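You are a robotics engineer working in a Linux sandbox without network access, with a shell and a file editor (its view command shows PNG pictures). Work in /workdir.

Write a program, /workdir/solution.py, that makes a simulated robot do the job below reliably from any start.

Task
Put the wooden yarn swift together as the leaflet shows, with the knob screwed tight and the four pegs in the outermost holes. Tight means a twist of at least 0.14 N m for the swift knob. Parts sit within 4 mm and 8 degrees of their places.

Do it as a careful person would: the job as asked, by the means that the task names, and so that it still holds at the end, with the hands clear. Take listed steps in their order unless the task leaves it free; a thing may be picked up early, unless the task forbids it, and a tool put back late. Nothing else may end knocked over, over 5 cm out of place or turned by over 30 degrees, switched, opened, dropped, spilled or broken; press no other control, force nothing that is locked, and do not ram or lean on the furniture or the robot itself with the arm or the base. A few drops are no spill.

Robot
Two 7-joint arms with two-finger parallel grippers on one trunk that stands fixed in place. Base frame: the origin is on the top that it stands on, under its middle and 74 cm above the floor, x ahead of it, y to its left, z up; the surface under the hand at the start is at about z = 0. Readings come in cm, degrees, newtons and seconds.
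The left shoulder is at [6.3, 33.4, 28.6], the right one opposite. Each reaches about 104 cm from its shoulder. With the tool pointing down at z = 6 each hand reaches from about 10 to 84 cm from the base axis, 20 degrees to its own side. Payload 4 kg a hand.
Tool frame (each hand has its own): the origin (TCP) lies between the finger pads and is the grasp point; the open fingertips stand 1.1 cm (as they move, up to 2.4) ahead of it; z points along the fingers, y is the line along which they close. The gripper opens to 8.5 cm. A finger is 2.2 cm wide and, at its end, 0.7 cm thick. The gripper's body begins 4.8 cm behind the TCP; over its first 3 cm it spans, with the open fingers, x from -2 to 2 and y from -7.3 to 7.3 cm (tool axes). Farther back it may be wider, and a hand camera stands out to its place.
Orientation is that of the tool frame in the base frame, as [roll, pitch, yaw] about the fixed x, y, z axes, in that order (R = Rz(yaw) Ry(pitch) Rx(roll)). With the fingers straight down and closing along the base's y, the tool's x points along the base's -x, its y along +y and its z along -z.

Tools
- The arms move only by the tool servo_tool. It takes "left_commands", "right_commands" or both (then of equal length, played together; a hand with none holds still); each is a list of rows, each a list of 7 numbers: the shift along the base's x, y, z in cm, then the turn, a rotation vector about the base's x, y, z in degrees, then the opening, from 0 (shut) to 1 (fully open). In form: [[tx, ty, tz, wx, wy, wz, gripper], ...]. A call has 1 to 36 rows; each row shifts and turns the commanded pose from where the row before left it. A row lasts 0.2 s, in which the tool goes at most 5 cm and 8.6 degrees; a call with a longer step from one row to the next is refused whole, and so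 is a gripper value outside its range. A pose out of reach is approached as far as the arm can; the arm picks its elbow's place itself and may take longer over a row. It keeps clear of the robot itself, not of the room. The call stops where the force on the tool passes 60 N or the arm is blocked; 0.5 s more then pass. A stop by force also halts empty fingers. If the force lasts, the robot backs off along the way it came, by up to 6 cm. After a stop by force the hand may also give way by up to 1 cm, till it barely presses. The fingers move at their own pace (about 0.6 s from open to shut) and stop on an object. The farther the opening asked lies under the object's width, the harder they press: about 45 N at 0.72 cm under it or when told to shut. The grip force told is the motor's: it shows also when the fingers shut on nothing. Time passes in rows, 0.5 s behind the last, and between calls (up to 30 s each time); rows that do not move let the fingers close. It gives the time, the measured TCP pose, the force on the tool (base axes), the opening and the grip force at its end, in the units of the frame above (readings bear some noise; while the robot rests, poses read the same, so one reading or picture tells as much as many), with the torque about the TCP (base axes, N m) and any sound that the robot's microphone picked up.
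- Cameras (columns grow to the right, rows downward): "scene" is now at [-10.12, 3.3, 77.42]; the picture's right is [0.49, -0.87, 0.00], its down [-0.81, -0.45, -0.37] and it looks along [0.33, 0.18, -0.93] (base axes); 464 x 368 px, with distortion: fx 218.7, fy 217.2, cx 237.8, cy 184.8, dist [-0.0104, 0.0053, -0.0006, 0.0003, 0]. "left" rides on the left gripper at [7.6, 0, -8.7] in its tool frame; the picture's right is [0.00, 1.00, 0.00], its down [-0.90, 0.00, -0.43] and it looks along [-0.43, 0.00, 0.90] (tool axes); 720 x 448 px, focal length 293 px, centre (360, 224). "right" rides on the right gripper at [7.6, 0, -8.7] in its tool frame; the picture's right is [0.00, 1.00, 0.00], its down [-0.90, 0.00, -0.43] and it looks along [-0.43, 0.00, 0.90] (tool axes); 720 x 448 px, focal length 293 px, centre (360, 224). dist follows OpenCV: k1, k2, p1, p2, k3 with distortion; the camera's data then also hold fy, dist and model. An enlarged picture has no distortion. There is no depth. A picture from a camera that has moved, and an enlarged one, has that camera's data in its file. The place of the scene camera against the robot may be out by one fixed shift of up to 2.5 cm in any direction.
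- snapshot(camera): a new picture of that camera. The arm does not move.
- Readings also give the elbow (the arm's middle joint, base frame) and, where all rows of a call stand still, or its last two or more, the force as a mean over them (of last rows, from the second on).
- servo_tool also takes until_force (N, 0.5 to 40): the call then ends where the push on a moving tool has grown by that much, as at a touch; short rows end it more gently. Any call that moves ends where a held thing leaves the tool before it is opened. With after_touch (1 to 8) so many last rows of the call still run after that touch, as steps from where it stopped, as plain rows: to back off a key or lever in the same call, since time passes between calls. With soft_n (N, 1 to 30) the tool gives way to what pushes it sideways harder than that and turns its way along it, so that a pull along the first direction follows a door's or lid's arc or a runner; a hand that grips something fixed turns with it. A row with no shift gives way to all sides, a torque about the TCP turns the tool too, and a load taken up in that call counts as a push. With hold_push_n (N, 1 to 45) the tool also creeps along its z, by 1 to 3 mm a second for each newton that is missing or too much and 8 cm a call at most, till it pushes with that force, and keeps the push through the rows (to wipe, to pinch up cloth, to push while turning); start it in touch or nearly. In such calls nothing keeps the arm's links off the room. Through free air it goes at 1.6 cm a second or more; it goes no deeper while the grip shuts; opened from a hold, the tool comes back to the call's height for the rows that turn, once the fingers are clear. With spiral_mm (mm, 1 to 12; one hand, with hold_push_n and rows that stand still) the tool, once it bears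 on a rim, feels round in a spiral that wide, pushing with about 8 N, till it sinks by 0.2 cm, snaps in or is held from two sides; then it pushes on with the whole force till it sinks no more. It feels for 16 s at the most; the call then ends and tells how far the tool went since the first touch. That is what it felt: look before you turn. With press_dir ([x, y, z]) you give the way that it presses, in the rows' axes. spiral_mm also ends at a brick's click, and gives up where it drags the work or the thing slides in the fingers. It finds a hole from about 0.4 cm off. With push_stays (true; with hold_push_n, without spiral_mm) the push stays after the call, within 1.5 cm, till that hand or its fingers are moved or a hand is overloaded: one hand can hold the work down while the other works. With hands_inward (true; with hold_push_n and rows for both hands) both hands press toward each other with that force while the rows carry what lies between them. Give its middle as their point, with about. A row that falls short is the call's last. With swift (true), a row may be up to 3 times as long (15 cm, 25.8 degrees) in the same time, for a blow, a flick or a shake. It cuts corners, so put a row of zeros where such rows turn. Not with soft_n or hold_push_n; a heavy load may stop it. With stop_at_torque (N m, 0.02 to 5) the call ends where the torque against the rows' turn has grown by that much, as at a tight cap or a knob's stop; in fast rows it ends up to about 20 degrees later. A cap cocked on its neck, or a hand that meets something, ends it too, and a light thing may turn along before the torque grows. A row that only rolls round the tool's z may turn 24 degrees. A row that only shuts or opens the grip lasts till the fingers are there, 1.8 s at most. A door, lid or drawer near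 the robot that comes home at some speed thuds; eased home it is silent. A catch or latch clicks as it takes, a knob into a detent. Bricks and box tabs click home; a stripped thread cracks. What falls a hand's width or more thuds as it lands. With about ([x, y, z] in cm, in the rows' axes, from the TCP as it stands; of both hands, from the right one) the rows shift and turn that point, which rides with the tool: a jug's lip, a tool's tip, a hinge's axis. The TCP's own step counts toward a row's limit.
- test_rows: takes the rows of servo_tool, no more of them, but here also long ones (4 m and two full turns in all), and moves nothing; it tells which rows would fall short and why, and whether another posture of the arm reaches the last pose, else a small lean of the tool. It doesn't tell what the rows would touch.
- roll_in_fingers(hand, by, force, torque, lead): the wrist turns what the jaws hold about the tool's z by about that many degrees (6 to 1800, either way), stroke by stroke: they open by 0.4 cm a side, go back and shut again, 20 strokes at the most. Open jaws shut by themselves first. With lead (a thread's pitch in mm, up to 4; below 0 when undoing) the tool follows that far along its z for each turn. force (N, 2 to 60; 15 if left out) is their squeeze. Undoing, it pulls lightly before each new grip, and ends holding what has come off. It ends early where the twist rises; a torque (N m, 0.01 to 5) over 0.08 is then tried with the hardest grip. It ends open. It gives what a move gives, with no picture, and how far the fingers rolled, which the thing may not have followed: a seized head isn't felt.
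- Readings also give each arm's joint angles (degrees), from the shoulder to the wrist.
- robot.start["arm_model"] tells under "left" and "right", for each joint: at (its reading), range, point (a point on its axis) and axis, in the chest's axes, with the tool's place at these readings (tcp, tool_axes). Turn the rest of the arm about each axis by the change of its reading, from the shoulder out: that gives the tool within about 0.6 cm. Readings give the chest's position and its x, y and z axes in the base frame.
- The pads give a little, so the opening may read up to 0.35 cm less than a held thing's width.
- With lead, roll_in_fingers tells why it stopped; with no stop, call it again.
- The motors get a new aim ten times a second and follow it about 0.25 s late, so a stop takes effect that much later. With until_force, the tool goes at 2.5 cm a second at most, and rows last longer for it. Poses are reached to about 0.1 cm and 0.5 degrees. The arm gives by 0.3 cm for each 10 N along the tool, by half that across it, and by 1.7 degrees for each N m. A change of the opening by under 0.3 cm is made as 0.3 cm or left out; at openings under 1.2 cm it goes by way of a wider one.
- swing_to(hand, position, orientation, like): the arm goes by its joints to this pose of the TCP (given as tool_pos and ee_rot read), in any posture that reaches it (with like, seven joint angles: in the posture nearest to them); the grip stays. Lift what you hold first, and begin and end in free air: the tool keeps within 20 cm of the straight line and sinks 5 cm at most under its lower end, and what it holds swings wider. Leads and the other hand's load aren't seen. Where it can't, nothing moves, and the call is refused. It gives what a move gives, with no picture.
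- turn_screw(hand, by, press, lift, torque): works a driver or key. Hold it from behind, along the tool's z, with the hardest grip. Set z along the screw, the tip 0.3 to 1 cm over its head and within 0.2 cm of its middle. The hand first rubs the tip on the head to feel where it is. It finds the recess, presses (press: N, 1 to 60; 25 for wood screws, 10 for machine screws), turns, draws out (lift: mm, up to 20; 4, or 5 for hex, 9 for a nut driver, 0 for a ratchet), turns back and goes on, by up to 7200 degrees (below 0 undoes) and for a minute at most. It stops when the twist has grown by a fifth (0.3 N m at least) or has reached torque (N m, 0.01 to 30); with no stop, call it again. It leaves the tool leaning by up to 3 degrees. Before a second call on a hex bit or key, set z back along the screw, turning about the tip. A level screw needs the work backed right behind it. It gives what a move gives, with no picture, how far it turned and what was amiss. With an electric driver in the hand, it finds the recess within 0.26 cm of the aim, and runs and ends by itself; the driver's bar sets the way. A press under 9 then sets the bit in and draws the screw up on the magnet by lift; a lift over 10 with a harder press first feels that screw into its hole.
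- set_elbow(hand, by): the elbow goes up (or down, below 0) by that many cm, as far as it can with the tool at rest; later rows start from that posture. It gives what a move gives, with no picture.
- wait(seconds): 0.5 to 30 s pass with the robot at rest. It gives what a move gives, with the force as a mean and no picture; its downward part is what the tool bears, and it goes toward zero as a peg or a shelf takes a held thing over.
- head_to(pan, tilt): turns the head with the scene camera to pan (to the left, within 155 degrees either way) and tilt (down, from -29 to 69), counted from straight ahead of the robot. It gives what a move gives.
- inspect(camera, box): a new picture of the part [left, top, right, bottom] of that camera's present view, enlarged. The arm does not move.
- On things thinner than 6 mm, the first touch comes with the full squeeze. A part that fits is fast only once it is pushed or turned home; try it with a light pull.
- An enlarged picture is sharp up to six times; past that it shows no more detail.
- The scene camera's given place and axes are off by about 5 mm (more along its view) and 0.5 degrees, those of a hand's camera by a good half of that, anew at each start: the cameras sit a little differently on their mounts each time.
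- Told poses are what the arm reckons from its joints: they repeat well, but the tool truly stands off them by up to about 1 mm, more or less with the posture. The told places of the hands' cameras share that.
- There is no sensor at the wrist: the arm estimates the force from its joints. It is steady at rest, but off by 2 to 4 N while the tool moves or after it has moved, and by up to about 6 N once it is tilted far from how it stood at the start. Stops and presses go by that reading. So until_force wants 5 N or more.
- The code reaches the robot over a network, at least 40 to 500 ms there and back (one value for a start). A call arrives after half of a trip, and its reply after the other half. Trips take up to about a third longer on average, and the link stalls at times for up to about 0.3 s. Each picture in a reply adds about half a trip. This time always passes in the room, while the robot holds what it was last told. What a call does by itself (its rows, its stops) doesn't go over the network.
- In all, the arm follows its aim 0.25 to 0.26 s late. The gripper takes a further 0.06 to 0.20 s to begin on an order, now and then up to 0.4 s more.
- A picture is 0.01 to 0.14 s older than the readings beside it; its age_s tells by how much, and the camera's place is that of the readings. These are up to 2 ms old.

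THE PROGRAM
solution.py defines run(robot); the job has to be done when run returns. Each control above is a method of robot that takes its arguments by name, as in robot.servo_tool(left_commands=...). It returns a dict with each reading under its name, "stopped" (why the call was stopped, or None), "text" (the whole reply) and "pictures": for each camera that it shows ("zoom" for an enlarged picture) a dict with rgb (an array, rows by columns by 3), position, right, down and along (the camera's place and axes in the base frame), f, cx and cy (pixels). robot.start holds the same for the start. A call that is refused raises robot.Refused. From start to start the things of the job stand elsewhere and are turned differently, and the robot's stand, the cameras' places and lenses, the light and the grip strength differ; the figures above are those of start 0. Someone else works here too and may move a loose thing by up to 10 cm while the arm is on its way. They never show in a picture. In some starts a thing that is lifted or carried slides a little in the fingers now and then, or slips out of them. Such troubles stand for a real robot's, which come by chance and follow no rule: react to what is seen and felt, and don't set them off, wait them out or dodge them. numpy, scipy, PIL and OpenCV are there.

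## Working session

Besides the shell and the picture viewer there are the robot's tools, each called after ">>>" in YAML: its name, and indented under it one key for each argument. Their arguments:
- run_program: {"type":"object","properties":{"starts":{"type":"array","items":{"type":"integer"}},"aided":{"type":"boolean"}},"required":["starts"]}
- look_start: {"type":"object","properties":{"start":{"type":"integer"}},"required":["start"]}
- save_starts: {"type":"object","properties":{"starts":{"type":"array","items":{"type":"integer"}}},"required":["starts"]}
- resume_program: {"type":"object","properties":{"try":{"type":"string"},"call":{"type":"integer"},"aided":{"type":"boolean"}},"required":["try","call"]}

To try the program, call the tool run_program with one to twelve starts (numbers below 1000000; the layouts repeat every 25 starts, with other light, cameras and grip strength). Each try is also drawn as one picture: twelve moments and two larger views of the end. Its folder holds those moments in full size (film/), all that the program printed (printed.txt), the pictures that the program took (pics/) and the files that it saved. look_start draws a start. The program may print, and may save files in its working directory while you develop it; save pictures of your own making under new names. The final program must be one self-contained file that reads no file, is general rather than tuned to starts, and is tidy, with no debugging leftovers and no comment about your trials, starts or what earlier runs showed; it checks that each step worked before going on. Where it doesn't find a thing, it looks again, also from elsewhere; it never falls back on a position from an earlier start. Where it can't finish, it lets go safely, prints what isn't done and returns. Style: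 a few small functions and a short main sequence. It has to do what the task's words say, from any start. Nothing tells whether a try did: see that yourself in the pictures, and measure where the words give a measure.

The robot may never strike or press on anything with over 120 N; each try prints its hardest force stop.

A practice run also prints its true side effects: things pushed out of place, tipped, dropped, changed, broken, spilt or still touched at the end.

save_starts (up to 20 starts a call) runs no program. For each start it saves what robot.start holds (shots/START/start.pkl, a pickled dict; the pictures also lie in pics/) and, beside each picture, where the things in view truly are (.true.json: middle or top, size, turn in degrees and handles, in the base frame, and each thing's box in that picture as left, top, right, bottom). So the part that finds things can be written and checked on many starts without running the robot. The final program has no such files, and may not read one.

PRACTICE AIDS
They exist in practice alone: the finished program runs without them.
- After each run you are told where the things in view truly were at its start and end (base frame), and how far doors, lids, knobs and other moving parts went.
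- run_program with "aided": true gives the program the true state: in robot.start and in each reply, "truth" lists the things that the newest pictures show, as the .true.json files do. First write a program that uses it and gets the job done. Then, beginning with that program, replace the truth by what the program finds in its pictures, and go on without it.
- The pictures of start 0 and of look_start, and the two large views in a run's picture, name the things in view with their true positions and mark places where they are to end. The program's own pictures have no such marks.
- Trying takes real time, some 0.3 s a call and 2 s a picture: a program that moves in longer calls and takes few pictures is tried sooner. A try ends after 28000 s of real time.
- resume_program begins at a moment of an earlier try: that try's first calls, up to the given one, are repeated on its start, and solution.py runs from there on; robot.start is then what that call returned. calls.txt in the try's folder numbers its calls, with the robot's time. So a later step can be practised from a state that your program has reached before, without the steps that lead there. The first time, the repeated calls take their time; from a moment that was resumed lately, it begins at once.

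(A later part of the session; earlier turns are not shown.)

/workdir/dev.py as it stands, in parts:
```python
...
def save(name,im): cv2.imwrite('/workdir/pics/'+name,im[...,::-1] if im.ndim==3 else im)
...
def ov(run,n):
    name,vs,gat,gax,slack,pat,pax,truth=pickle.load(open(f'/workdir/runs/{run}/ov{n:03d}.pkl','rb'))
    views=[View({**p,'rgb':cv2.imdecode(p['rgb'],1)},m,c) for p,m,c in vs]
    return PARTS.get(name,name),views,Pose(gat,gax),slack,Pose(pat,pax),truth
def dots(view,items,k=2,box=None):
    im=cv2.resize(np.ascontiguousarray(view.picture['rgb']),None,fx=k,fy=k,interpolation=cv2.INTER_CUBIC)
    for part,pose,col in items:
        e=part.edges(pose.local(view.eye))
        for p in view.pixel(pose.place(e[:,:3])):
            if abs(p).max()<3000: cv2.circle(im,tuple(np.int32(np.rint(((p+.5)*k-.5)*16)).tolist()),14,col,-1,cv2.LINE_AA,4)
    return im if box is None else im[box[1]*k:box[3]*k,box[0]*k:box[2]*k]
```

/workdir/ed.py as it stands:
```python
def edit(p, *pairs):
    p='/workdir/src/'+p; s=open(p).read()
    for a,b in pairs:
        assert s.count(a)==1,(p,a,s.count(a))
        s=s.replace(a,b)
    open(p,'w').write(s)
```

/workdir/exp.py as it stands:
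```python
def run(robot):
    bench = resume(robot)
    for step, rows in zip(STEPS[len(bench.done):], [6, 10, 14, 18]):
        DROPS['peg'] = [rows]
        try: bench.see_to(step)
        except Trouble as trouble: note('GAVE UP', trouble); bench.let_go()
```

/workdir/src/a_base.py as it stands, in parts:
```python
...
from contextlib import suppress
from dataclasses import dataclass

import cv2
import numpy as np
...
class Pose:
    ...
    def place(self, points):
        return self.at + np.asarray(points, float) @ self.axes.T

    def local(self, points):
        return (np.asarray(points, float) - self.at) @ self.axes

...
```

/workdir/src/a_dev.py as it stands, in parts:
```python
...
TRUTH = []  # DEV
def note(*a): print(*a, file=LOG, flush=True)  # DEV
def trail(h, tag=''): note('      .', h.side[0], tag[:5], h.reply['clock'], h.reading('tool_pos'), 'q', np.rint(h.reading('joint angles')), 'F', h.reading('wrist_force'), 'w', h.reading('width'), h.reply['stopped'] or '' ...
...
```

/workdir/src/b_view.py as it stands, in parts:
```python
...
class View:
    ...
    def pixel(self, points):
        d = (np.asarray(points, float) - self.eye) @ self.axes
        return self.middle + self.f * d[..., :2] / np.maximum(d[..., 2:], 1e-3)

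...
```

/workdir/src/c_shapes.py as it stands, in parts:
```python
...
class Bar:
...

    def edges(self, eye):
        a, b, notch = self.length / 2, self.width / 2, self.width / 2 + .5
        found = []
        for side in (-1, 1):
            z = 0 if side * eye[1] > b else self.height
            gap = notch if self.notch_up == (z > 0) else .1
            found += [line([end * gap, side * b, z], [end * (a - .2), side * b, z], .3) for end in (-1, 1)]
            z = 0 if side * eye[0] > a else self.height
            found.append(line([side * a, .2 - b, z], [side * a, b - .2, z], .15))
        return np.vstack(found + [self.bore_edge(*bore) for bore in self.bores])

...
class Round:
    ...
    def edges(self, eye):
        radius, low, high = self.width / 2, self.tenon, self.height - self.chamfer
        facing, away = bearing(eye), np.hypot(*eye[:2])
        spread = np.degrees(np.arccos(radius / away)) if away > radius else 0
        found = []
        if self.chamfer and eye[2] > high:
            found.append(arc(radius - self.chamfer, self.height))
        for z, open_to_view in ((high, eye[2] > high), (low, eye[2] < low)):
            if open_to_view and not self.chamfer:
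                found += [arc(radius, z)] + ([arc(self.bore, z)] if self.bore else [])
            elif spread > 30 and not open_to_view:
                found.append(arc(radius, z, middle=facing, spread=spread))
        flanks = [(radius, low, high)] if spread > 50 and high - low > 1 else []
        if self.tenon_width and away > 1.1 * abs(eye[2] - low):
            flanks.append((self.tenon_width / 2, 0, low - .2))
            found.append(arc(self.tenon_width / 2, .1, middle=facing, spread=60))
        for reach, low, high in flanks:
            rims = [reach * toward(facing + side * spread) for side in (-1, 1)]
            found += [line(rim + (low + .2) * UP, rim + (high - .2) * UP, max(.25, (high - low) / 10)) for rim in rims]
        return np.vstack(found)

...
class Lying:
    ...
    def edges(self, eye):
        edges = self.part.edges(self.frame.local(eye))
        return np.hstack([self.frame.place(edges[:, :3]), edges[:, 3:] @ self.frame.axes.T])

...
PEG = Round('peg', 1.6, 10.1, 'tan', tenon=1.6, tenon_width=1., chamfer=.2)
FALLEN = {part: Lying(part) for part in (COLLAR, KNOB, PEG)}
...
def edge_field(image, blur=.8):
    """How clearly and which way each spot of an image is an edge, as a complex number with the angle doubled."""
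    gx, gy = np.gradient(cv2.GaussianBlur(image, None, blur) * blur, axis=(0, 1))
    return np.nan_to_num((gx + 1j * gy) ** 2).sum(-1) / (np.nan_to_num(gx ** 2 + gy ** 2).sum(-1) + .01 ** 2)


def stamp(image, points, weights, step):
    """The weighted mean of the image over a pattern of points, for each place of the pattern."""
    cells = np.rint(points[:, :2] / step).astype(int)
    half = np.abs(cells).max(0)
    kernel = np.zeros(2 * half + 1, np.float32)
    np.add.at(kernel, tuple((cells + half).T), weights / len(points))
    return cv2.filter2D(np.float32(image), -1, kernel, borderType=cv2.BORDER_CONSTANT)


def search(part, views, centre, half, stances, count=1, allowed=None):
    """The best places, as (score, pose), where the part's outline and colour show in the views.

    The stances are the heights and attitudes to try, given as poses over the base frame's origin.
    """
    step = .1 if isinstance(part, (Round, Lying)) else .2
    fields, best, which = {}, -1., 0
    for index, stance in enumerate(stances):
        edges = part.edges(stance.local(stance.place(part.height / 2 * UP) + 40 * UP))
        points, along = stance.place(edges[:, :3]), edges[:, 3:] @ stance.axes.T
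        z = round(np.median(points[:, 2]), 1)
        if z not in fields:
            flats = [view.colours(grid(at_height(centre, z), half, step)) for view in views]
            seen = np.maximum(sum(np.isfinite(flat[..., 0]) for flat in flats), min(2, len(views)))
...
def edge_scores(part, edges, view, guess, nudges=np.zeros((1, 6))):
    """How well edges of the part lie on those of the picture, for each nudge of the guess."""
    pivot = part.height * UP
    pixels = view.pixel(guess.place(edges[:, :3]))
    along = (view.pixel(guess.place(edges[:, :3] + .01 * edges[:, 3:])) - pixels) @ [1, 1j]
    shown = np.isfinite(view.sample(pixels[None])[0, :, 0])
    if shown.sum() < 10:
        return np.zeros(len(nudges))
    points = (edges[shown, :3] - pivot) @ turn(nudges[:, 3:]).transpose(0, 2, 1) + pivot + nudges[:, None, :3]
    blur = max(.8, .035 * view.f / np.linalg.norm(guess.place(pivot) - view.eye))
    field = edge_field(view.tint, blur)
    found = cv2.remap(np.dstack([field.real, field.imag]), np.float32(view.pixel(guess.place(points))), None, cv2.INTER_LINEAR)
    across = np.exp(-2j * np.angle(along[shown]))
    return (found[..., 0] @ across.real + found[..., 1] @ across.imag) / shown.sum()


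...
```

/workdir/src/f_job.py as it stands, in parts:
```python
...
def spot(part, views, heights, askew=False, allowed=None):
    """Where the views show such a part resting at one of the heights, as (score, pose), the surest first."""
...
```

>>> resume_program:
  try: "029_start6"
  call: 235
  aided: true

```text
start 6: the program ran to its end; ended at 2593 s after 571 calls; force stops 0; side effects: none; picture: runs/031_start6/film.png
truly, at the start (base frame, cm): swift foot middle [16.3, 18.5, 3.9], turned -91.0 degrees; cross foot middle [18.5, 44.5, 1.9], turned 5.0 degrees; swift arm middle [17.8, 51.5, 1.7], turned 5.0 degrees; swift arm middle [17.2, 58.1, 1.7], turned 5.0 degrees; wooden collar middle [7.9, -11.8, 3.2], turned -95.0 degrees; nylon washer middle [8.3, -19.8, 3.2], turned -95.0 degrees; yarn peg middle [20.4, -12.8, 5.6], turned -95.0 degrees; yarn peg middle [25.9, -13.3, 5.6], turned -95.0 degrees; yarn peg middle [19.7, -20.8, 5.6], turned -95.0 degrees; yarn peg middle [25.2, -21.2, 5.6], turned -95.0 degrees; swift knob middle [14.4, -12.8, 3.0], turned -95.0 degrees; yarn swift leaflet middle [53.2, 14.4, 13.3], turned -94.0 degrees; peg rack board middle [16.1, -16.5, 1.5], turned -95.0 degrees; long parts board middle [17.9, 51.1, 0.4], turned -85.0 degrees
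truly, at the end (base frame, cm): swift foot middle [17.7, 15.5, 3.9], turned -93.0 degrees; cross foot middle [17.7, 15.5, 1.1], turned -3.0 degrees; swift arm middle [17.8, 15.5, 5.8], turned -93.0 degrees; swift arm middle [17.8, 15.5, 5.8], turned -3.0 degrees; yarn peg middle [18.8, 33.5, 10.1], turned 165.0 degrees; yarn peg middle [-0.1, 16.4, 10.1], turned -118.0 degrees; yarn peg middle [29.5, 4.0, 0.8], turned 45.0 degrees; yarn peg middle [26.1, -20.7, 7.2], turned -70.0 degrees; swift knob middle [17.7, 15.5, 7.7], turned -63.0 degrees; long parts board middle [17.9, 51.1, 0.4], turned -85.0 degrees; peg rack board middle [16.1, -16.5, 1.5], turned -95.0 degrees; yellow t-shirt middle [52.1, -42.2, -0.1], its own corners (two of the hem, then the upper outer ends) [[28.9, -25.9, 0.2], [28.9, -59.2, 0.2], [63.3, -60.4, -8.7], [63.6, -17.3, 0.3]], the middle of its top edge [72.4, -42.5, 0.2], 100% lying open
peg: right hand: the peg slipped out
peg: right hand: the peg slipped out
peg: the fingers missed the fallen peg
peg: the fingers missed the fallen peg
peg: the fingers missed the fallen peg
peg: the fingers missed the fallen peg
peg: the fingers missed the fallen peg
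peg: the fingers missed the fallen peg
peg: the fingers missed the fallen peg
peg: the fingers missed the fallen peg
peg: right hand: the fallen peg slipped out
peg: the fallen peg is out of reach
```

View /workdir/runs/031_start6/film.png

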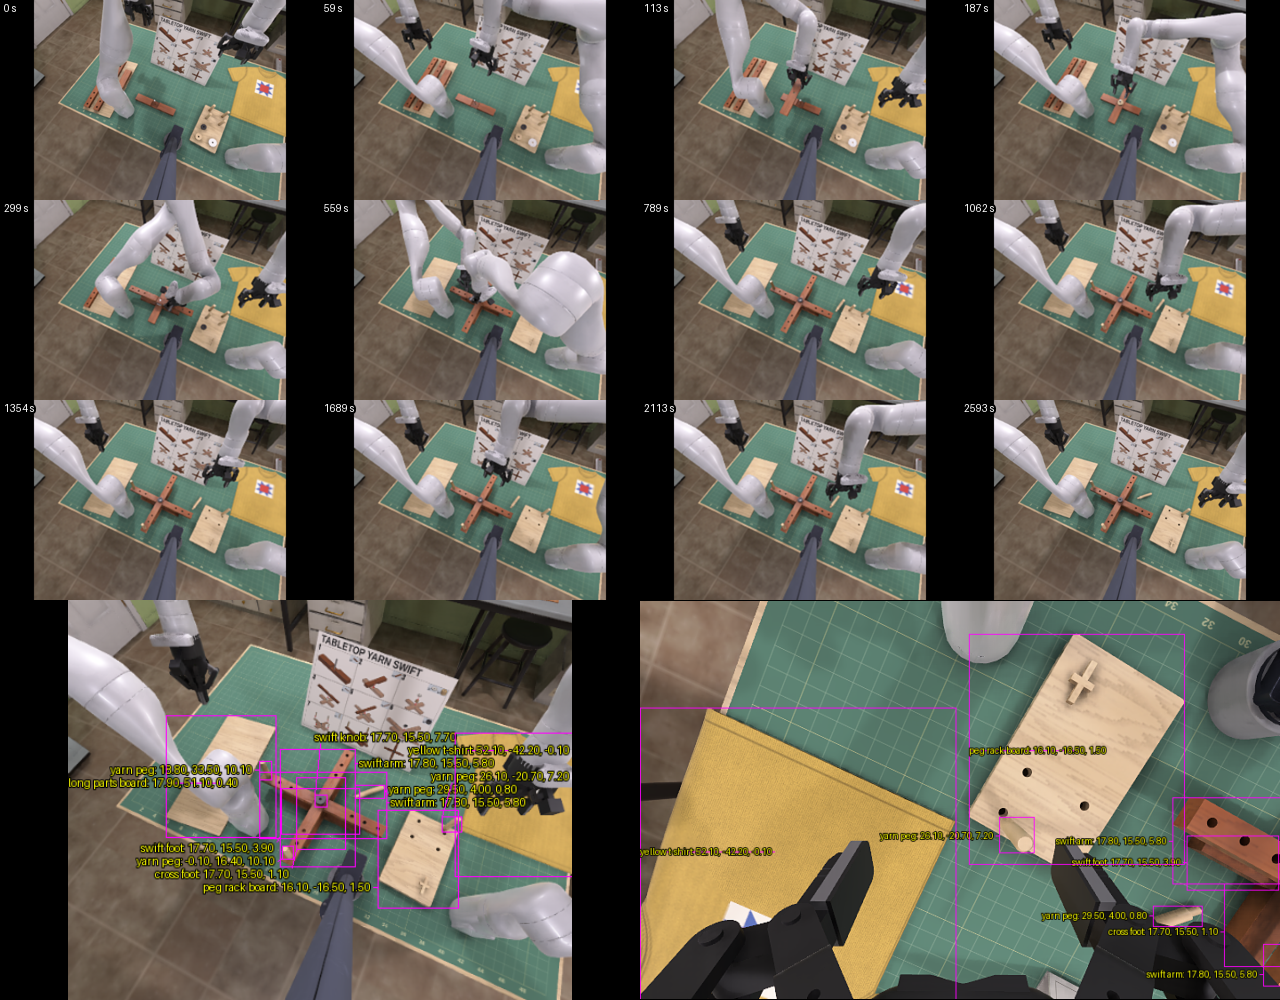

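```bash
cd /workdir; grep -vE "^      \(ov" runs/031_start6/log.txt | awk '/== peg/{n++} n>=3 && n<=5' | grep -vE "refind peg .* 0\.[0-3][0-9]? \[" | cut -c1-210 | head -120
```

```text
== peg
      . r servo 737.8 [ 27.54 -15.95  22.96] q [-17.  35. -75. 106.  20.  81. 129.] F [-0.7 -2.3 -0.1] w 8.52 
      . r servo 739.8 [30.54 -7.96 22.91] q [ -1.  41. -68.  94.  23.  84. 124.] F [ 1.2 -1.6  0.5] w 8.52 
   proposals peg [(0.85, array([ 25.9 , -13.24,   0.5 ])), (0.67, array([ 19.7 , -20.74,   0.5 ])), (0.41, array([ 26.2 , -21.44,   0.5 ])), (0.39, array([ 20.6 , -19.14,   0.5 ])), (0.34, array([ 22.2 , -11.74
   refind peg [ 25.92 -13.21   0.5 ] yaw 0.0 tilt 0.0 0.61 [ 0.01  0.03 -0.  ] | true [25.9, -13.3, 5.6] yaw -95.0 tilt 0 z [0.5, 10.6]
   refind peg [ 19.75 -20.73   0.5 ] yaw -0.0 tilt 0.0 0.62 [0.05 0.01 0.  ] | true [19.7, -20.8, 5.6] yaw -95.0 tilt 0 z [0.5, 10.6]
   grip peg heading 45 lean 15 fitting_grips
      . r servo 745.3 [ 19.92 -20.61  13.56] q [-13.  37. -79. 132.  35.  61. 134.] F [-0.1 -1.4  1.1] w 3.4 
   refind peg [ 19.74 -20.74   0.5 ] yaw 45.0 tilt 0.0 0.59 [-0.01 -0.   -0.  ] | true [19.7, -20.8, 5.6] yaw -95.0 tilt 0 z [0.5, 10.6]
      . r servo 746.9 [ 19.92 -20.53  12.99] q [-12.  38. -78. 133.  36.  60. 133.] F [ 0.4 -0.5  1.7] w 3.4 
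      . r servo 749.2 [ 19.97 -20.51   9.02] q [ -5.  42. -69. 135.  43.  54. 127.] F [ 0.4 -0.1  0.5] w 3.4 
      . r servo 750.3 [ 19.98 -20.52   9.03] q [ -5.  42. -69. 135.  43.  54. 127.] F [ 0.4 -0.2  0.6] w 1.56 
      . r servo 751.6 [ 19.96 -20.51  11.51] q [ -9.  38. -74. 134.  38.  58. 131.] F [ 0.2 -0.8 -1.6] w 1.56 
   DROPPING peg
      . r servo 756.4 [18.83  1.24 20.47] q [ 23.  40. -67.  98.  25.  76. 116.] F [-0.3 -1.3  0.5] w 0.0 
TROUBLE right hand: the peg slipped out
      . r servo 759.1 [ 26.99 -26.02  21.98] q [-36.  33. -81. 115.  24.  81. 147.] F [1.1 0.9 0.2] w 0.0 
      . r swing 760.1 [ 26.99 -25.98  22.  ] q [-36.  34. -83. 115.  26.  82. 145.] F [1.3 0.4 0. ] w 0.0 
      . l servo 761.4 [27.99 56.01 21.98] q [-82.  40. -68.  98.  32.  90. 160.] F [-1.1  0.1  2. ] w 0.0 
      . l swing 762.3 [27.99 56.01 21.98] q [-82.  40. -68.  98.  32.  90. 160.] F [-1.4  0.1  2.1] w 0.0 
      . r servo 766.5 [12.45 12.55 22.98] q [ 35.  36. -55.  92.  10.  62.  72.] F [ 0.6 -1.5  0.1] w 8.52 
      . r servo 768.6 [15.51 20.55 22.98] q [ 43.  44. -51.  74.  14.  70.  72.] F [ 0.5 -3.1  0.4] w 8.52 
      . r servo 772.5 [ 26.98 -26.08  22.05] q [-36.  33. -82. 115.  25.  81. 146.] F [-0.2  0.   0.3] w 8.52 
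      . r swing 773.4 [ 26.98 -25.95  21.97] q [-36.  35. -83. 115.  26.  82. 145.] F [ 0.1 -0.7  0.2] w 8.52 
NOT SEATED
      . r servo 777.8 [24.47 11.02 22.95] q [ 25.  44. -57.  80.  16.  75.  91.] F [-0.2 -1.5  0.2] w 8.52 
      . r servo 779.8 [27.48 19.03 22.97] q [ 37.  53. -53.  59.  20.  85.  92.] F [-0.3 -0.8  0.5] w 8.52 
   refind upper arm [17.88 15.51  4.91] yaw -2.9 tilt 0.0 0.65 [ 0.02 -0.09  0.01] | true [17.8, 15.5, 5.8] yaw -93.0 tilt 0 z [4.9, 6.7]
      . r servo 785.8 [ 26.99 -26.06  22.05] q [-36.  34. -82. 115.  25.  82. 146.] F [ 0.3 -0.2 -0.1] w 8.52 
      . r swing 786.8 [ 27.03 -25.99  21.95] q [-36.  35. -83. 115.  26.  82. 145.] F [ 0.5 -0.8 -0.2] w 8.52 
== peg
      . r servo 788.6 [ 27.42 -15.99  23.07] q [-17.  35. -75. 106.  20.  80. 130.] F [ 1.4 -2.6 -0.4] w 8.52 
      . r servo 790.6 [30.49 -7.92 22.99] q [ -1.  41. -68.  93.  22.  84. 124.] F [-1.2 -2.1  1.5] w 8.52 
   proposals peg [(0.83, array([ 25.93, -13.27,   0.5 ])), (0.42, array([ 26.33, -20.87,   0.5 ])), (0.4, array([ 27.43, -10.17,   0.5 ])), (0.34, array([ 22.13, -11.77,   0.5 ])), (0.31, array([ 20.73, -19.67,
   refind peg [ 25.92 -13.21   0.5 ] yaw 0.0 tilt 0.0 0.64 [-0.02  0.06 -0.  ] | true [25.9, -13.3, 5.6] yaw -95.0 tilt 0 z [0.5, 10.6]
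   grip peg heading 45 lean 15 fitting_grips
      . r servo 795.0 [ 26.13 -13.04  13.49] q [ -1.  44. -72. 116.  38.  70. 135.] F [ 0.1 -1.9  1.2] w 3.36 
   refind peg [ 25.9  -13.24   0.5 ] yaw 45.0 tilt 0.0 0.52 [-0.02 -0.03  0.  ] | true [25.9, -13.3, 5.6] yaw -95.0 tilt 0 z [0.5, 10.6]
      . r servo 796.8 [ 26.1  -13.01  13.05] q [ -0.  45. -71. 116.  39.  69. 134.] F [ 0.  -1.3  0.7] w 3.36 
      . r servo 799.3 [ 26.09 -13.02   8.99] q [  2.  49. -66. 119.  44.  64. 131.] F [-0.9 -1.5  1.6] w 3.36 
      . r servo 800.5 [ 26.09 -13.01   9.  ] q [  2.  49. -66. 119.  44.  64. 131.] F [-0.8 -1.5  1.7] w 1.56 
      . r servo 802.0 [ 26.08 -13.04  11.53] q [  1.  46. -69. 117.  41.  67. 133.] F [-0.6 -1.5 -0.3] w 1.56 
      . r servo 806.2 [ 2.   17.27 18.18] q [ 58.  50. -57.  78.  26.  73.  90.] F [-1.  -1.2  1.7] w 1.56 
      . r servo 807.1 [ 2.04 17.26 16.66] q [ 58.  51. -57.  80.  27.  71.  90.] F [-0.5 -1.5  0.8] w 1.56 
   refind peg [ 1.78 17.22  8.27] yaw 21.9 tilt 0.2 0.9 [-0.08  0.01  0.11] | true [1.7, 17.1, 13.2] yaw -118.0 tilt 0 z [8.2, 18.3]
   refind peg hole [-0.14 16.55  6.7 ] yaw 22.0 tilt 0.0 0.99 [-0.04  0.13 -0.  ] 
      . r servo 810.2 [ 0.32 16.58 16.11] q [ 59.  50. -56.  82.  27.  69.  87.] F [ 0.9 -0.6 -0.2] w 1.56 
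      . r servo 811.1 [ 0.24 16.64 15.4 ] q [ 59.  50. -56.  83.  27.  68.  87.] F [ 0.5 -1.7  0.6] w 1.56 
   peg aim error [-0.05  0.75]
      . r servo 816.4 [ 0.18 16.67 12.72] q [ 60.  52. -55.  84.  29.  65.  87.] F [-0.2 -1.   2.1] w 1.56 
   peg depth 4.33 [-0.03  0.69]
      . r servo 817.7 [ 0.2  16.56 13.45] q [ 60.  52. -55.  84.  28.  66.  87.] F [ 0.5 -1.8 -1. ] w 1.56 
      . r servo 819.0 [ 0.29 16.59 13.46] q [ 59.  52. -55.  84.  28.  66.  87.] F [ 0.7 -1.9 -0.6] w 3.31 
      . r servo 820.1 [ 0.28 16.61 17.52] q [ 59.  49. -57.  81.  26.  71.  88.] F [-1.2 -1.7  0.2] w 3.31 
      . r servo 821.0 [ 0.26 16.56 20.51] q [ 59.  47. -58.  78.  24.  75.  88.] F [ 0.2  0.1 -0.3] w 3.31 
      . r servo 823.8 [12.55 12.4  22.95] q [ 33.  36. -58.  93.  12.  61.  71.] F [-0.8 -0.6  0.8] w 8.52 
      . r servo 825.8 [15.41 20.5  22.92] q [ 43.  45. -53.  74.  16.  70.  71.] F [ 1.1 -1.5  0.1] w 8.52 
      . r servo 829.6 [ 26.98 -26.03  22.06] q [-36.  36. -85. 115.  27.  83. 143.] F [0.1 0.5 0.4] w 8.52 
      . r swing 830.5 [ 26.96 -25.98  21.98] q [-36.  37. -86. 115.  27.  83. 142.] F [0.  0.2 1. ] w 8.52 
   refind peg [-0.02 16.54  5.15] yaw -92.9 tilt 0.1 0.94 [0.08 0.12 0.05] | true [-0.1, 16.4, 10.1] yaw -118.0 tilt 0 z [5.1, 15.2]
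   proud 0.05 tilt 0.1
== peg
      . r servo 833.4 [ 27.55 -15.96  23.01] q [-18.  37. -78. 106.  22.  81. 127.] F [ 0.8 -2.6  0.4] w 8.52 
      . r servo 835.6 [30.47 -7.99 23.02] q [ -2.  42. -71.  94.  24.  85. 122.] F [-0.1 -1.5 -0.4] w 8.52 
   proposals peg [(0.39, array([ 26.2 , -21.42,   0.5 ])), (0.35, array([ 22.1 , -11.82,   0.5 ])), (0.34, array([ 27.5 , -10.22,   0.5 ])), (0.32, array([ 21.6 , -17.62,   0.5 ])), (0.32, array([ 21.3 , -13.92
   proposals fallen peg [(0.5, array([27.3 , -7.42,  1.  ])), (0.41, array([ 24.  , -23.62,   1.  ])), (0.39, array([ 23.6 , -10.52,   1.  ])), (0.35, array([ 23.4 , -13.52,   1.  ])), (0.35, array([ 10.1 , -13
   refind fallen peg [27.29 -7.34  1.  ] yaw -15.0 tilt 0.0 0.58 [-0.01  0.08  0.  ] | true [27.2, -7.2, 0.8] yaw -103.0 tilt 90 z [-0.3, 1.9]
   refind fallen peg [27.29 -7.35  0.97] yaw -15.0 tilt 0.2 0.59 [-0.01  0.07 -0.03] | true [27.2, -7.2, 0.8] yaw -103.0 tilt 90 z [-0.3, 1.9]
   refind fallen peg [ 24.02 -23.88   1.  ] yaw 175.1 tilt 0.0 0.31 [ 0.02 -0.26  0.  ] | true [26.1, -20.7, 7.2] yaw -70.0 tilt 0 z [2.1, 12.2]
   refind fallen peg [ 24.08 -23.6    1.06] yaw 175.0 tilt 0.4 0.32 [0.08 0.02 0.06] | true [26.1, -20.7, 7.2] yaw -70.0 tilt 0 z [2.1, 12.2]
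   refind fallen peg [ 23.57 -10.24   1.  ] yaw -4.9 tilt 0.0 0.32 [-0.03  0.28  0.  ] | true [27.2, -7.2, 0.8] yaw -103.0 tilt 90 z [-0.3, 1.9]
   refind fallen peg [ 23.78 -10.26   1.2 ] yaw -4.9 tilt 0.2 0.34 [0.18 0.26 0.2 ] | true [27.2, -7.2, 0.8] yaw -103.0 tilt 90 z [-0.3, 1.9]
   refind fallen peg [ 23.59 -13.57   1.  ] yaw -5.1 tilt 0.0 0.22 [ 0.19 -0.05 -0.  ] | true [27.2, -7.2, 0.8] yaw -103.0 tilt 90 z [-0.3, 1.9]
   refind fallen peg [ 23.54 -13.49   1.23] yaw -5.0 tilt 0.0 0.28 [0.14 0.03 0.23] | true [27.2, -7.2, 0.8] yaw -103.0 tilt 90 z [-0.3, 1.9]
   refind fallen peg [ 10.07 -13.33   1.  ] yaw 80.0 tilt 0.0 0.25 [-0.03 -0.11  0.  ] | true [16.1, -16.5, 1.5] yaw -95.0 tilt 0 z [0.0, 2.9]
   refind fallen peg [ 10.03 -13.33   1.25] yaw 80.1 tilt 0.1 0.3 [-0.07 -0.11  0.25] | true [16.1, -16.5, 1.5] yaw -95.0 tilt 0 z [0.0, 2.9]
   refind fallen peg [ 23.3  -15.09   2.1 ] yaw -180.0 tilt 0.0 0.17 [-0.    0.03 -0.  ] | true [26.1, -20.7, 7.2] yaw -70.0 tilt 0 z [2.1, 12.2]
   refind fallen peg [ 23.35 -15.05   1.86] yaw 180.0 tilt 0.2 0.22 [ 0.05  0.07 -0.24] | true [26.1, -20.7, 7.2] yaw -70.0 tilt 0 z [2.1, 12.2]
      . r servo 868.0 [24.49 11.04 22.98] q [ 25.  45. -59.  80.  18.  76.  90.] F [ 1.  -2.5  2.6] w 8.52 
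      . r servo 870.0 [27.44 18.92 22.96] q [ 36.  53. -55.  59.  21.  85.  91.] F [ 0.6 -2.3  1. ] w 8.52 
   proposals fallen peg [(0.35, array([ 23.55, -10.63,   1.  ])), (0.33, array([10.25, -8.53,  2.1 ])), (0.31, array([ 10.15, -10.13,   2.1 ])), (0.3, array([  7.45, -11.53,   1.  ])), (0.3, array([21.85, 42.77
   refind fallen peg [ 23.72 -10.63   1.  ] yaw -5.1 tilt 0.0 0.3 [0.17 0.   0.  ] | true [27.2, -7.2, 0.8] yaw -103.0 tilt 90 z [-0.3, 1.9]
   refind fallen peg [ 23.64 -10.62   1.25] yaw -4.9 tilt 0.1 0.32 [0.09 0.01 0.25] | true [27.2, -7.2, 0.8] yaw -103.0 tilt 90 z [-0.3, 1.9]
   refind fallen peg [10.19 -8.7   2.1 ] yaw 175.0 tilt 0.0 0.33 [-0.06 -0.17  0.  ] | true [16.1, -16.5, 1.5] yaw -95.0 tilt 0 z [0.0, 2.9]
   refind fallen peg [10.6  -7.65  0.94] yaw 175.0 tilt 0.3 0.42 [ 0.35  0.88 -1.16] | true [16.1, -16.5, 1.5] yaw -95.0 tilt 0 z [0.0, 2.9]
   refind fallen peg [ 10.11 -10.13   2.1 ] yaw 175.0 tilt 0.0 0.08 [-0.04  0.01  0.  ] | true [16.1, -16.5, 1.5] yaw -95.0 tilt 0 z [0.0, 2.9]
   refind fallen peg [ 9.84 -9.33  1.4 ] yaw 174.9 tilt 0.3 0.26 [-0.31  0.81 -0.7 ] | true [16.1, -16.5, 1.5] yaw -95.0 tilt 0 z [0.0, 2.9]
   refind fallen peg [  7.35 -11.6    1.  ] yaw -0.0 tilt 0.0 0.15 [-0.1  -0.07  0.  ] | true [16.1, -16.5, 1.5] yaw -95.0 tilt 0 z [0.0, 2.9]
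   refind fallen peg [  7.37 -11.55   1.02] yaw -0.1 tilt 1.2 0.14 [-0.08 -0.02  0.02] | true [16.1, -16.5, 1.5] yaw -95.0 tilt 0 z [0.0, 2.9]
   refind fallen peg [22.04 42.85  0.  ] yaw -174.9 tilt 0.0 0.19 [0.2  0.08 0.  ] | true [18.8, 33.5, 10.1] yaw 165.0 tilt 0 z [5.1, 15.2]
   refind fallen peg [21.83 42.81  0.03] yaw -175.0 tilt 0.1 0.18 [-0.02  0.04  0.03] | true [18.8, 33.5, 10.1] yaw 165.0 tilt 0 z [5.1, 15.2]
   refind fallen peg [27.08 -6.53  1.  ] yaw -15.0 tilt 0.0 0.48 [-0.17  0.1  -0.  ] | true [27.2, -7.2, 0.8] yaw -103.0 tilt 90 z [-0.3, 1.9]
   refind fallen peg [27.05 -6.52  0.83] yaw -14.8 tilt 1.3 0.53 [-0.2   0.11 -0.17] | true [27.2, -7.2, 0.8] yaw -103.0 tilt 90 z [-0.3, 1.9]
      . r servo 891.2 [20.55 -4.03 23.  ] q [ 11.  40. -74.  99.  23.  82. 119.] F [ 0.2 -0.9  0. ] w 8.52 
      . r servo 893.1 [23.49  4.   22.98] q [ 24.  48. -68.  82.  26.  89. 119.] F [-0.3 -0.3  1.3] w 8.52 
   proposals fallen peg [(0.5, array([27.19, -7.13,  1.  ])), (0.38, array([ 23.49, -11.53,   1.  ])), (0.37, array([ 23.19, -16.83,   1.  ])), (0.36, array([ 10.09, -13.33,   1.  ])), (0.35, array([ 23.39, -13
   refind fallen peg [26.99 -6.98  1.  ] yaw -14.9 tilt 0.0 0.6 [-0.2   0.16 -0.  ] | true [27.2, -7.2, 0.8] yaw -103.0 tilt 90 z [-0.3, 1.9]
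   refind fallen peg [26.99 -7.    0.93] yaw -14.9 tilt 0.4 0.6 [-0.2   0.14 -0.07] | true [27.2, -7.2, 0.8] yaw -103.0 tilt 90 z [-0.3, 1.9]
   refind fallen peg [ 23.56 -11.56   1.  ] yaw -5.0 tilt 0.0 0.22 [ 0.07 -0.03  0.  ] | true [27.2, -7.2, 0.8] yaw -103.0 tilt 90 z [-0.3, 1.9]
   refind fallen peg [ 23.56 -11.54   1.16] yaw -5.0 tilt 0.9 0.23 [ 0.07 -0.    0.16] | true [27.2, -7.2, 0.8] yaw -103.0 tilt 90 z [-0.3, 1.9]
   refind fallen peg [ 23.16 -16.83   1.  ] yaw -10.0 tilt 0.0 0.17 [-0.03 -0.    0.  ] | true [26.1, -20.7, 7.2] yaw -70.0 tilt 0 z [2.1, 12.2]
   refind fallen peg [ 23.1  -16.91   1.17] yaw -10.0 tilt 1.2 0.22 [-0.09 -0.07  0.17] | true [26.1, -20.7, 7.2] yaw -70.0 tilt 0 z [2.1, 12.2]
   refind fallen peg [  9.99 -13.32   1.  ] yaw 80.1 tilt 0.0 0.25 [-0.1   0.02 -0.  ] | true [16.1, -16.5, 1.5] yaw -95.0 tilt 0 z [0.0, 2.9]
   refind fallen peg [  9.97 -13.34   0.93] yaw 79.9 tilt 0.6 0.26 [-0.12 -0.01 -0.07] | true [16.1, -16.5, 1.5] yaw -95.0 tilt 0 z [0.0, 2.9]
   refind fallen peg [ 23.42 -13.53   1.  ] yaw -5.0 tilt 0.0 0.21 [ 0.03 -0.09  0.  ] | true [27.2, -7.2, 0.8] yaw -103.0 tilt 90 z [-0.3, 1.9]
   refind fallen peg [ 23.38 -13.58   1.16] yaw -5.0 tilt 0.5 0.25 [-0.01 -0.14  0.16] | true [27.2, -7.2, 0.8] yaw -103.0 tilt 90 z [-0.3, 1.9]
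   refind fallen peg [13.79 -9.59  1.  ] yaw 175.0 tilt 0.0 0.24 [-0.    0.14 -0.  ] | true [16.1, -16.5, 1.5] yaw -95.0 tilt 0 z [0.0, 2.9]
   refind fallen peg [13.79 -9.59  0.97] yaw 175.0 tilt 0.1 0.25 [-0.    0.14 -0.03] | true [16.1, -16.5, 1.5] yaw -95.0 tilt 0 z [0.0, 2.9]
      . r servo 914.6 [12.52 11.03 23.02] q [ 31.  35. -59.  95.  12.  60.  71.] F [ 0.4 -1.6  0.9] w 8.52 
      . r servo 916.6 [15.51 19.03 22.95] q [ 40.  44. -54.  78.  16.  68.  71.] F [ 0.4 -0.8  0.6] w 8.52 
   proposals fallen peg [(0.33, array([-10.14,   1.12,   2.1 ])), (0.32, array([19.16, 42.52,  0.  ])), (0.27, array([-11.34,   5.32,   0.  ])), (0.26, array([-9.64,  3.22,  2.1 ])), (0.26, array([-7.34, 15.92,
   refind fallen peg [-9.99  1.14  2.1 ] yaw 0.3 tilt 0.0 0.2 [ 0.15  0.03 -0.  ] | true [-0.1, 16.4, 10.1] yaw -118.0 tilt 0 z [5.1, 15.2]
   refind fallen peg [-10.65   1.29   2.43] yaw 0.2 tilt 0.3 0.23 [-0.51  0.17  0.33] | true [-0.1, 16.4, 10.1] yaw -118.0 tilt 0 z [5.1, 15.2]
   refind fallen peg [19.26 42.51  0.  ] yaw 165.0 tilt 0.0 0.23 [ 0.1  -0.01  0.  ] | true [18.8, 33.5, 10.1] yaw 165.0 tilt 0 z [5.1, 15.2]
   refind fallen peg [19.3  42.6   0.13] yaw 165.0 tilt 0.5 0.26 [0.13 0.08 0.13] | true [18.8, 33.5, 10.1] yaw 165.0 tilt 0 z [5.1, 15.2]
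   refind fallen peg [-11.45   5.38   0.  ] yaw 5.0 tilt 0.0 0.06 [-0.11  0.06  0.  ] | true [-0.1, 16.4, 10.1] yaw -118.0 tilt 0 z [5.1, 15.2]
   refind fallen peg [-11.68   5.61   0.14] yaw 5.1 tilt 0.4 0.11 [-0.35  0.3   0.14] | true [-0.1, 16.4, 10.1] yaw -118.0 tilt 0 z [5.1, 15.2]
   refind fallen peg [-9.69  3.24  2.1 ] yaw -25.0 tilt 0.0 0.17 [-0.05  0.03  0.  ] | true [-0.1, 16.4, 10.1] yaw -118.0 tilt 0 z [5.1, 15.2]
   refind fallen peg [-9.76  3.4   2.07] yaw -25.0 tilt 0.5 0.17 [-0.12  0.19 -0.03] | true [-0.1, 16.4, 10.1] yaw -118.0 tilt 0 z [5.1, 15.2]
   refind fallen peg [-7.29 16.02  1.  ] yaw 70.1 tilt 0.0 0.18 [0.05 0.11 0.  ] | true [-0.1, 16.4, 10.1] yaw -118.0 tilt 0 z [5.1, 15.2]
```

```bash
cd /workdir; grep -nE "^==|TROUBLE|   grip |DROPP|GAVE" runs/031_start6/log.txt | tail -42 | cut -c1-100; awk '/grip fallen peg/{n++} n==1' runs/031_start6/log.txt | head -12 | cut -c1-200;  awk '/DROPPING/{n++} n==3' runs/031_start6/log.txt | head -5 | cut -c1-200; grep -B12 -m1 "DROPPING" runs/031_start6/log.txt | head -0; grep -A1 "refind fallen peg \[27.29 -7.34" runs/031_start6/log.txt | head -2 | cut -c1-50
```

```text
21:   DROPPING peg
23:TROUBLE right hand: the peg slipped out
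41:== peg
51:   grip peg heading 30 lean 15 fitting_grips
81:== peg
89:   grip peg heading 45 lean 15 fitting_grips
97:   DROPPING peg
99:TROUBLE right hand: the peg slipped out
117:== peg
123:   grip peg heading 45 lean 15 fitting_grips
153:== peg
302:   grip fallen peg heading -15 lean 0 other_grips
309:TROUBLE the fingers missed the fallen peg
329:== peg
478:   grip fallen peg heading -15 lean 0 other_grips
485:TROUBLE the fingers missed the fallen peg
505:== peg
654:   grip fallen peg heading -15 lean 0 other_grips
661:TROUBLE the fingers missed the fallen peg
681:== peg
826:   grip fallen peg heading -15 lean 0 other_grips
833:TROUBLE the fingers missed the fallen peg
853:== peg
1002:   grip fallen peg heading -15 lean 0 other_grips
1009:TROUBLE the fingers missed the fallen peg
1029:GAVE UP the peg is not in its place
1034:== peg
1183:   grip fallen peg heading -15 lean 0 other_grips
1190:TROUBLE the fingers missed the fallen peg
1210:== peg
1359:   grip fallen peg heading -15 lean 0 other_grips
1366:TROUBLE the fingers missed the fallen peg
1386:== peg
1535:   grip fallen peg heading -15 lean 0 other_grips
1542:TROUBLE the fingers missed the fallen peg
1562:== peg
1711:   grip fallen peg heading -15 lean 0 other_grips
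1719:TROUBLE right hand: the fallen peg slipped out
1739:== peg
1888:   grip fallen peg heading -45 lean 0 other_grips
1900:TROUBLE the fallen peg is out of reach
1920:GAVE UP the peg is not in its place
   grip fallen peg heading -15 lean 0 other_grips
      . r servo 967.6 [26.96 -6.91  7.89] q [ 20.  34. -43. 124.  39.  36.  75.] F [-1.4 -1.3  0.2] w 3.44 
   refind fallen peg [26.57 -6.91  1.  ] yaw -13.4 tilt 0.0 0.74 [-0.42  0.07 -0.  ] | true [27.2, -7.2, 0.8] yaw -103.0 tilt 90 z [-0.3, 1.9]
      (ov090)
      . r servo 969.1 [26.53 -6.94  7.46] q [ 21.  34. -42. 125.  40.  35.  74.] F [ 0.1 -0.8  1.2] w 3.44 
      . r servo 971.9 [26.52 -6.87  3.81] q [ 26.  38. -35. 127.  47.  29.  68.] F [-2.1 -1.1  2.6] w 3.44 stopped in row 9 (right hand): the force on the tool changed by as much as was asked; the com
      . r servo 973.1 [26.58 -6.85  3.93] q [ 26.  38. -35. 127.  47.  29.  69.] F [-1.2 -0.1  4. ] w 0.0 
TROUBLE the fingers missed the fallen peg
      . r servo 974.2 [26.63 -6.94  3.8 ] q [ 26.  38. -35. 127.  47.  29.  69.] F [-0.8  0.2  1.8] w 1.8 
      . r servo 975.3 [26.56 -6.86  7.77] q [ 20.  33. -43. 125.  40.  36.  75.] F [-0.5 -1.9  1.1] w 1.8 
      . r servo 978.2 [ 26.97 -26.01  21.97] q [-36.  36. -85. 115.  27.  83. 142.] F [0.8 0.9 0.9] w 1.8 
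      . r swing 979.1 [ 27.   -26.04  21.98] q [-36.  37. -86. 115.  27.  83. 142.] F [0.8 0.7 0.9] w 1.8 
   refind fallen peg [27.29 -7.34  1.  ] yaw -15.0
      (ov030)
```

```bash
cd /workdir; cat > t9.py <<'E'
from dev import *
ims=[]
for n in (30,90):
    part,views,g,slack,pose,truth=ov('031_start6',n)
    part=FALLEN[PEG]
    for v in views:
        c=v.pixel(pose.at).astype(int); im=dots(v,[(part,pose,(0,255,255))],k=3 if n==30 else 1)
        if n==30: im=im[max(0,3*c[1]-224):,max(0,3*c[0]-360):][:448,:720]
        ims.append(cv2.copyMakeBorder(im,0,448-im.shape[0],0,720-im.shape[1],0))
ims.append(np.ascontiguousarray(views[0].picture['rgb']))
save('a.png',np.vstack([np.hstack(ims[:2]),np.hstack(ims[2:])]))
E
python3 t9.py
```

```text
(no output)
```

View /workdir/pics/a.png

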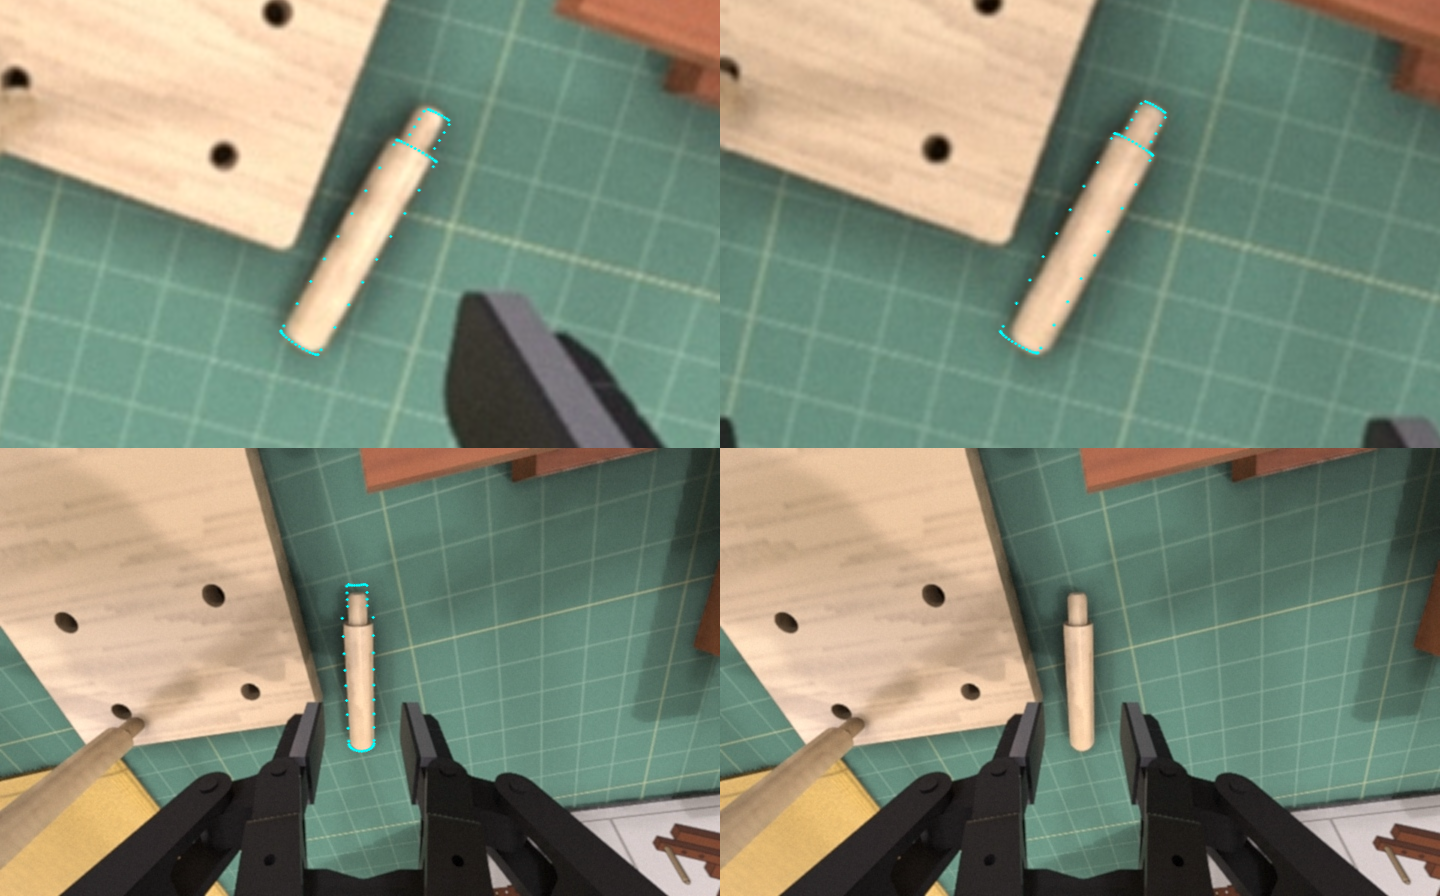

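```bash
cd /workdir; sed -n '1888,1900p' runs/031_start6/log.txt | cut -c1-220; nproc; cat > t9.py <<'E'
from dev import *
import time, cProfile
part,views,g,slack,pose,truth=ov('031_start6',30)
t=time.time(); r=spot(FALLEN[PEG],views,[0,1,2.1],True); print(time.time()-t,[(s,p.at,p.yaw) for s,p in r])
cProfile.run('spot(FALLEN[PEG],views,[0,1,2.1],True)','/tmp/p')
import pstats; pstats.Stats('/tmp/p').sort_stats('cumtime').print_stats(14)
E
sed -i 's/^def note(\*a): print(\*a, file=LOG, flush=True)/def note(*a): LOG and print(*a, file=LOG, flush=True)/' src/a_dev.py
python3 t9.py | cut -c1-150
```

```text
   grip fallen peg heading -45 lean 0 other_grips
      . r servo 2545.8 [29.69  5.77  7.07] q [ 38.  42. -32. 102.  30.  45.  50.] F [ 0.3 -0.5 -0.7] w 3.4 
   refind fallen peg [29.85  5.7   0.04] yaw -45.6 tilt 2.8 0.73 [ 0.11 -0.03  0.  ] | true [29.7, 5.6, 0.8] yaw 44.0 tilt 90 z [-0.3, 1.9]
      (ov709)
      . r servo 2547.3 [29.85  5.67  6.48] q [ 38.  42. -31. 103.  31.  44.  49.] F [-0.5 -1.1  1.2] w 3.4 
      . r servo 2549.6 [29.84  5.68  2.5 ] q [ 40.  46. -28. 104.  34.  38.  47.] F [-0.4  0.   1. ] w 3.4 
      . r servo 2550.9 [29.84  5.67  2.49] q [ 40.  46. -28. 104.  34.  38.  47.] F [-0.3  0.   0.9] w 1.56 
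      . r servo 2553.8 [29.6   3.88  4.41] q [ 34.  43. -31. 107.  30.  37.  52.] F [ 0.1 -1.9  0.8] w 1.56 
      . r servo 2554.6 [29.63  3.9   3.45] q [ 35.  44. -30. 108.  31.  36.  52.] F [ 0.1 -0.9  1.5] w 1.56 
      . r servo 2556.5 [29.59  3.93  2.58] q [ 37.  45. -29. 108.  32.  35.  50.] F [-1.2 -1.1  4.1] w 1.56 
      . r servo 2558.0 [29.58  3.92  2.37] q [ 36.  45. -29. 108.  32.  34.  51.] F [-1.  -0.6  1.2] w 3.4 
      . r servo 2559.1 [29.56  3.9   6.37] q [ 34.  41. -32. 107.  29.  40.  53.] F [-0.9 -0.2 -1.4] w 3.4 
TROUBLE the fallen peg is out of reach
2
20.80924701690674 [(np.float64(0.5890723514564615), array([27.29, -7.32,  1.  ]), np.float64(-14.998800720504034))]
Sun Dec 27 06:31:26 2026    /tmp/p

         608550 function calls (606822 primitive calls) in 20.607 seconds

   Ordered by: cumulative time
   List reduced from 213 to 14 due to restriction <14>

   ncalls  tottime  percall  cumtime  percall filename:lineno(function)
        1    0.000    0.000   20.607   20.607 {built-in method builtins.exec}
        1    0.000    0.000   20.606   20.606 <string>:1(<module>)
        1    0.002    0.002   20.606   20.606 <string>:836(spot)
        1    0.414    0.414   11.233   11.233 <string>:390(search)
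      648    0.421    0.001   10.012    0.015 <string>:381(stamp)
      648    9.543    0.015    9.543    0.015 {filter2D}
       12    0.081    0.007    9.369    0.781 <string>:491(refind)
       84    0.021    0.000    8.562    0.102 <string>:493(scores)
      168    0.880    0.005    8.427    0.050 <string>:475(edge_scores)
      174    0.876    0.005    5.567    0.032 <string>:375(edge_field)
11031/9303    0.004    0.000    4.746    0.001 {built-in method builtins.max}
       84    0.001    0.000    4.742    0.056 <string>:504(<genexpr>)
    12534    2.641    0.000    2.641    0.000 {method 'reduce' of 'numpy.ufunc' objects}
     5448    0.006    0.000    2.556    0.000 {method 'sum' of 'numpy.ndarray' objects}
```

```bash
cd /workdir; python3 - <<'E'
from ed import edit
edit('c_shapes.py',
("    def edges(self, eye):\n        radius, low, high","    def edges(self, eye, per_flank=10):\n        radius, low, high"),
("max(.25, (high - low) / 10))","max(.2, (high - low) / per_flank))"),
("self.part.edges(self.frame.local(eye))","self.part.edges(self.frame.local(eye), 40)"),
("step = .1 if isinstance(part, (Round, Lying)) else .2","step = .1 if isinstance(part, Round) else .2"),
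("""    blur = max(.8, .035 * view.f / np.linalg.norm(guess.place(pivot) - view.eye))
    field = edge_field(view.tint, blur)
    found = cv2.remap(np.dstack([field.real, field.imag]), np.float32(view.pixel(guess.place(points))), None, cv2.INTER_LINEAR)
""","""    blur = round(max(.8, .035 * view.f / np.linalg.norm(guess.place(pivot) - view.eye)), 1)
    found = cv2.remap(edge_picture(view, blur), np.float32(view.pixel(guess.place(points))), None, cv2.INTER_LINEAR)
"""),
("def stamp(",'''@lru_cache(8)
def edge_picture(view, blur):
    field = edge_field(view.tint, blur)
    return np.float32(np.dstack([field.real, field.imag]))


def stamp('''))
edit('a_base.py',("from dataclasses import dataclass\n","from dataclasses import dataclass\nfrom functools import lru_cache\n"))
E
cat > t9.py <<'E'
from dev import *
import time
seen=set()
for f in sorted(glob.glob('runs/031_start6/ov*.pkl')):
    n=int(f[-7:-4])
    if 100<n<640: continue
    part,views,g,slack,pose,truth=ov('031_start6',n)
    key=tuple(np.round(views[0].eye,2))
    if len(views)==1 or key in seen or part!='fallen peg': continue
    seen.add(key)
    t=time.time(); r=spot(FALLEN[PEG],views,[0,2.1],True); print(n,views[0].eye,'%.1f'%(time.time()-t),[(round(float(s),2),p.at,round(float(p.yaw),1),round(float(p.tilt),1)) for s,p in r],[(t['centre'],t['yaw']) for t in truth if t['tilt']==90])
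E
python3 t9.py | cut -c1-250
```

```text
30 [ 23.52 -17.02  33.83] 10.8 [(0.51, array([27.41, -7.34,  2.1 ]), -14.3, 0.0)] [([27.2, -7.2, 0.8], -103.0)]
42 [20.49 11.86 33.83] 10.6 [] [([27.2, -7.2, 0.8], -103.0)]
54 [16.92 -6.06 33.82] 8.6 [(0.61, array([27.44, -7.17,  0.  ]), -14.4, 0.0)] [([27.2, -7.2, 0.8], -103.0)]
66 [ 8.67 12.51 33.82] 9.3 [(0.47, array([-8.25, 23.96,  0.01]), 90.0, 0.0)] [([27.2, -7.2, 0.8], -103.0)]
78 [16.67 21.41 33.86] 9.8 [] [([27.2, -7.2, 0.8], -103.0)]
99 [ 23.45 -17.06  33.86] 8.7 [(0.57, array([27.49, -7.1 ,  2.1 ]), -14.5, 0.0)] [([27.3, -7.0, 0.8], -104.0)]
649 [ 23.48 -17.02  33.86] 10.4 [] [([29.7, 5.6, 0.8], 44.0)]
661 [20.46 11.87 33.84] 10.3 [(0.54, array([36.19, 42.57, -0.48]), 5.0, 0.3), (0.5, array([29.54,  5.92,  0.55]), -45.3, 3.3)] [([29.7, 5.6, 0.8], 44.0)]
673 [16.92 -6.07 33.82] 8.9 [(0.58, array([29.31,  5.29,  2.1 ]), -45.5, 0.0)] [([29.7, 5.6, 0.8], 44.0)]
685 [ 8.7  12.51 33.85] 6.1 [(0.59, array([28.73,  6.1 ,  1.57]), -45.0, 2.0)] [([29.7, 5.6, 0.8], 44.0)]
697 [16.7  21.52 33.88] 9.9 [] [([29.7, 5.6, 0.8], 44.0)]
```

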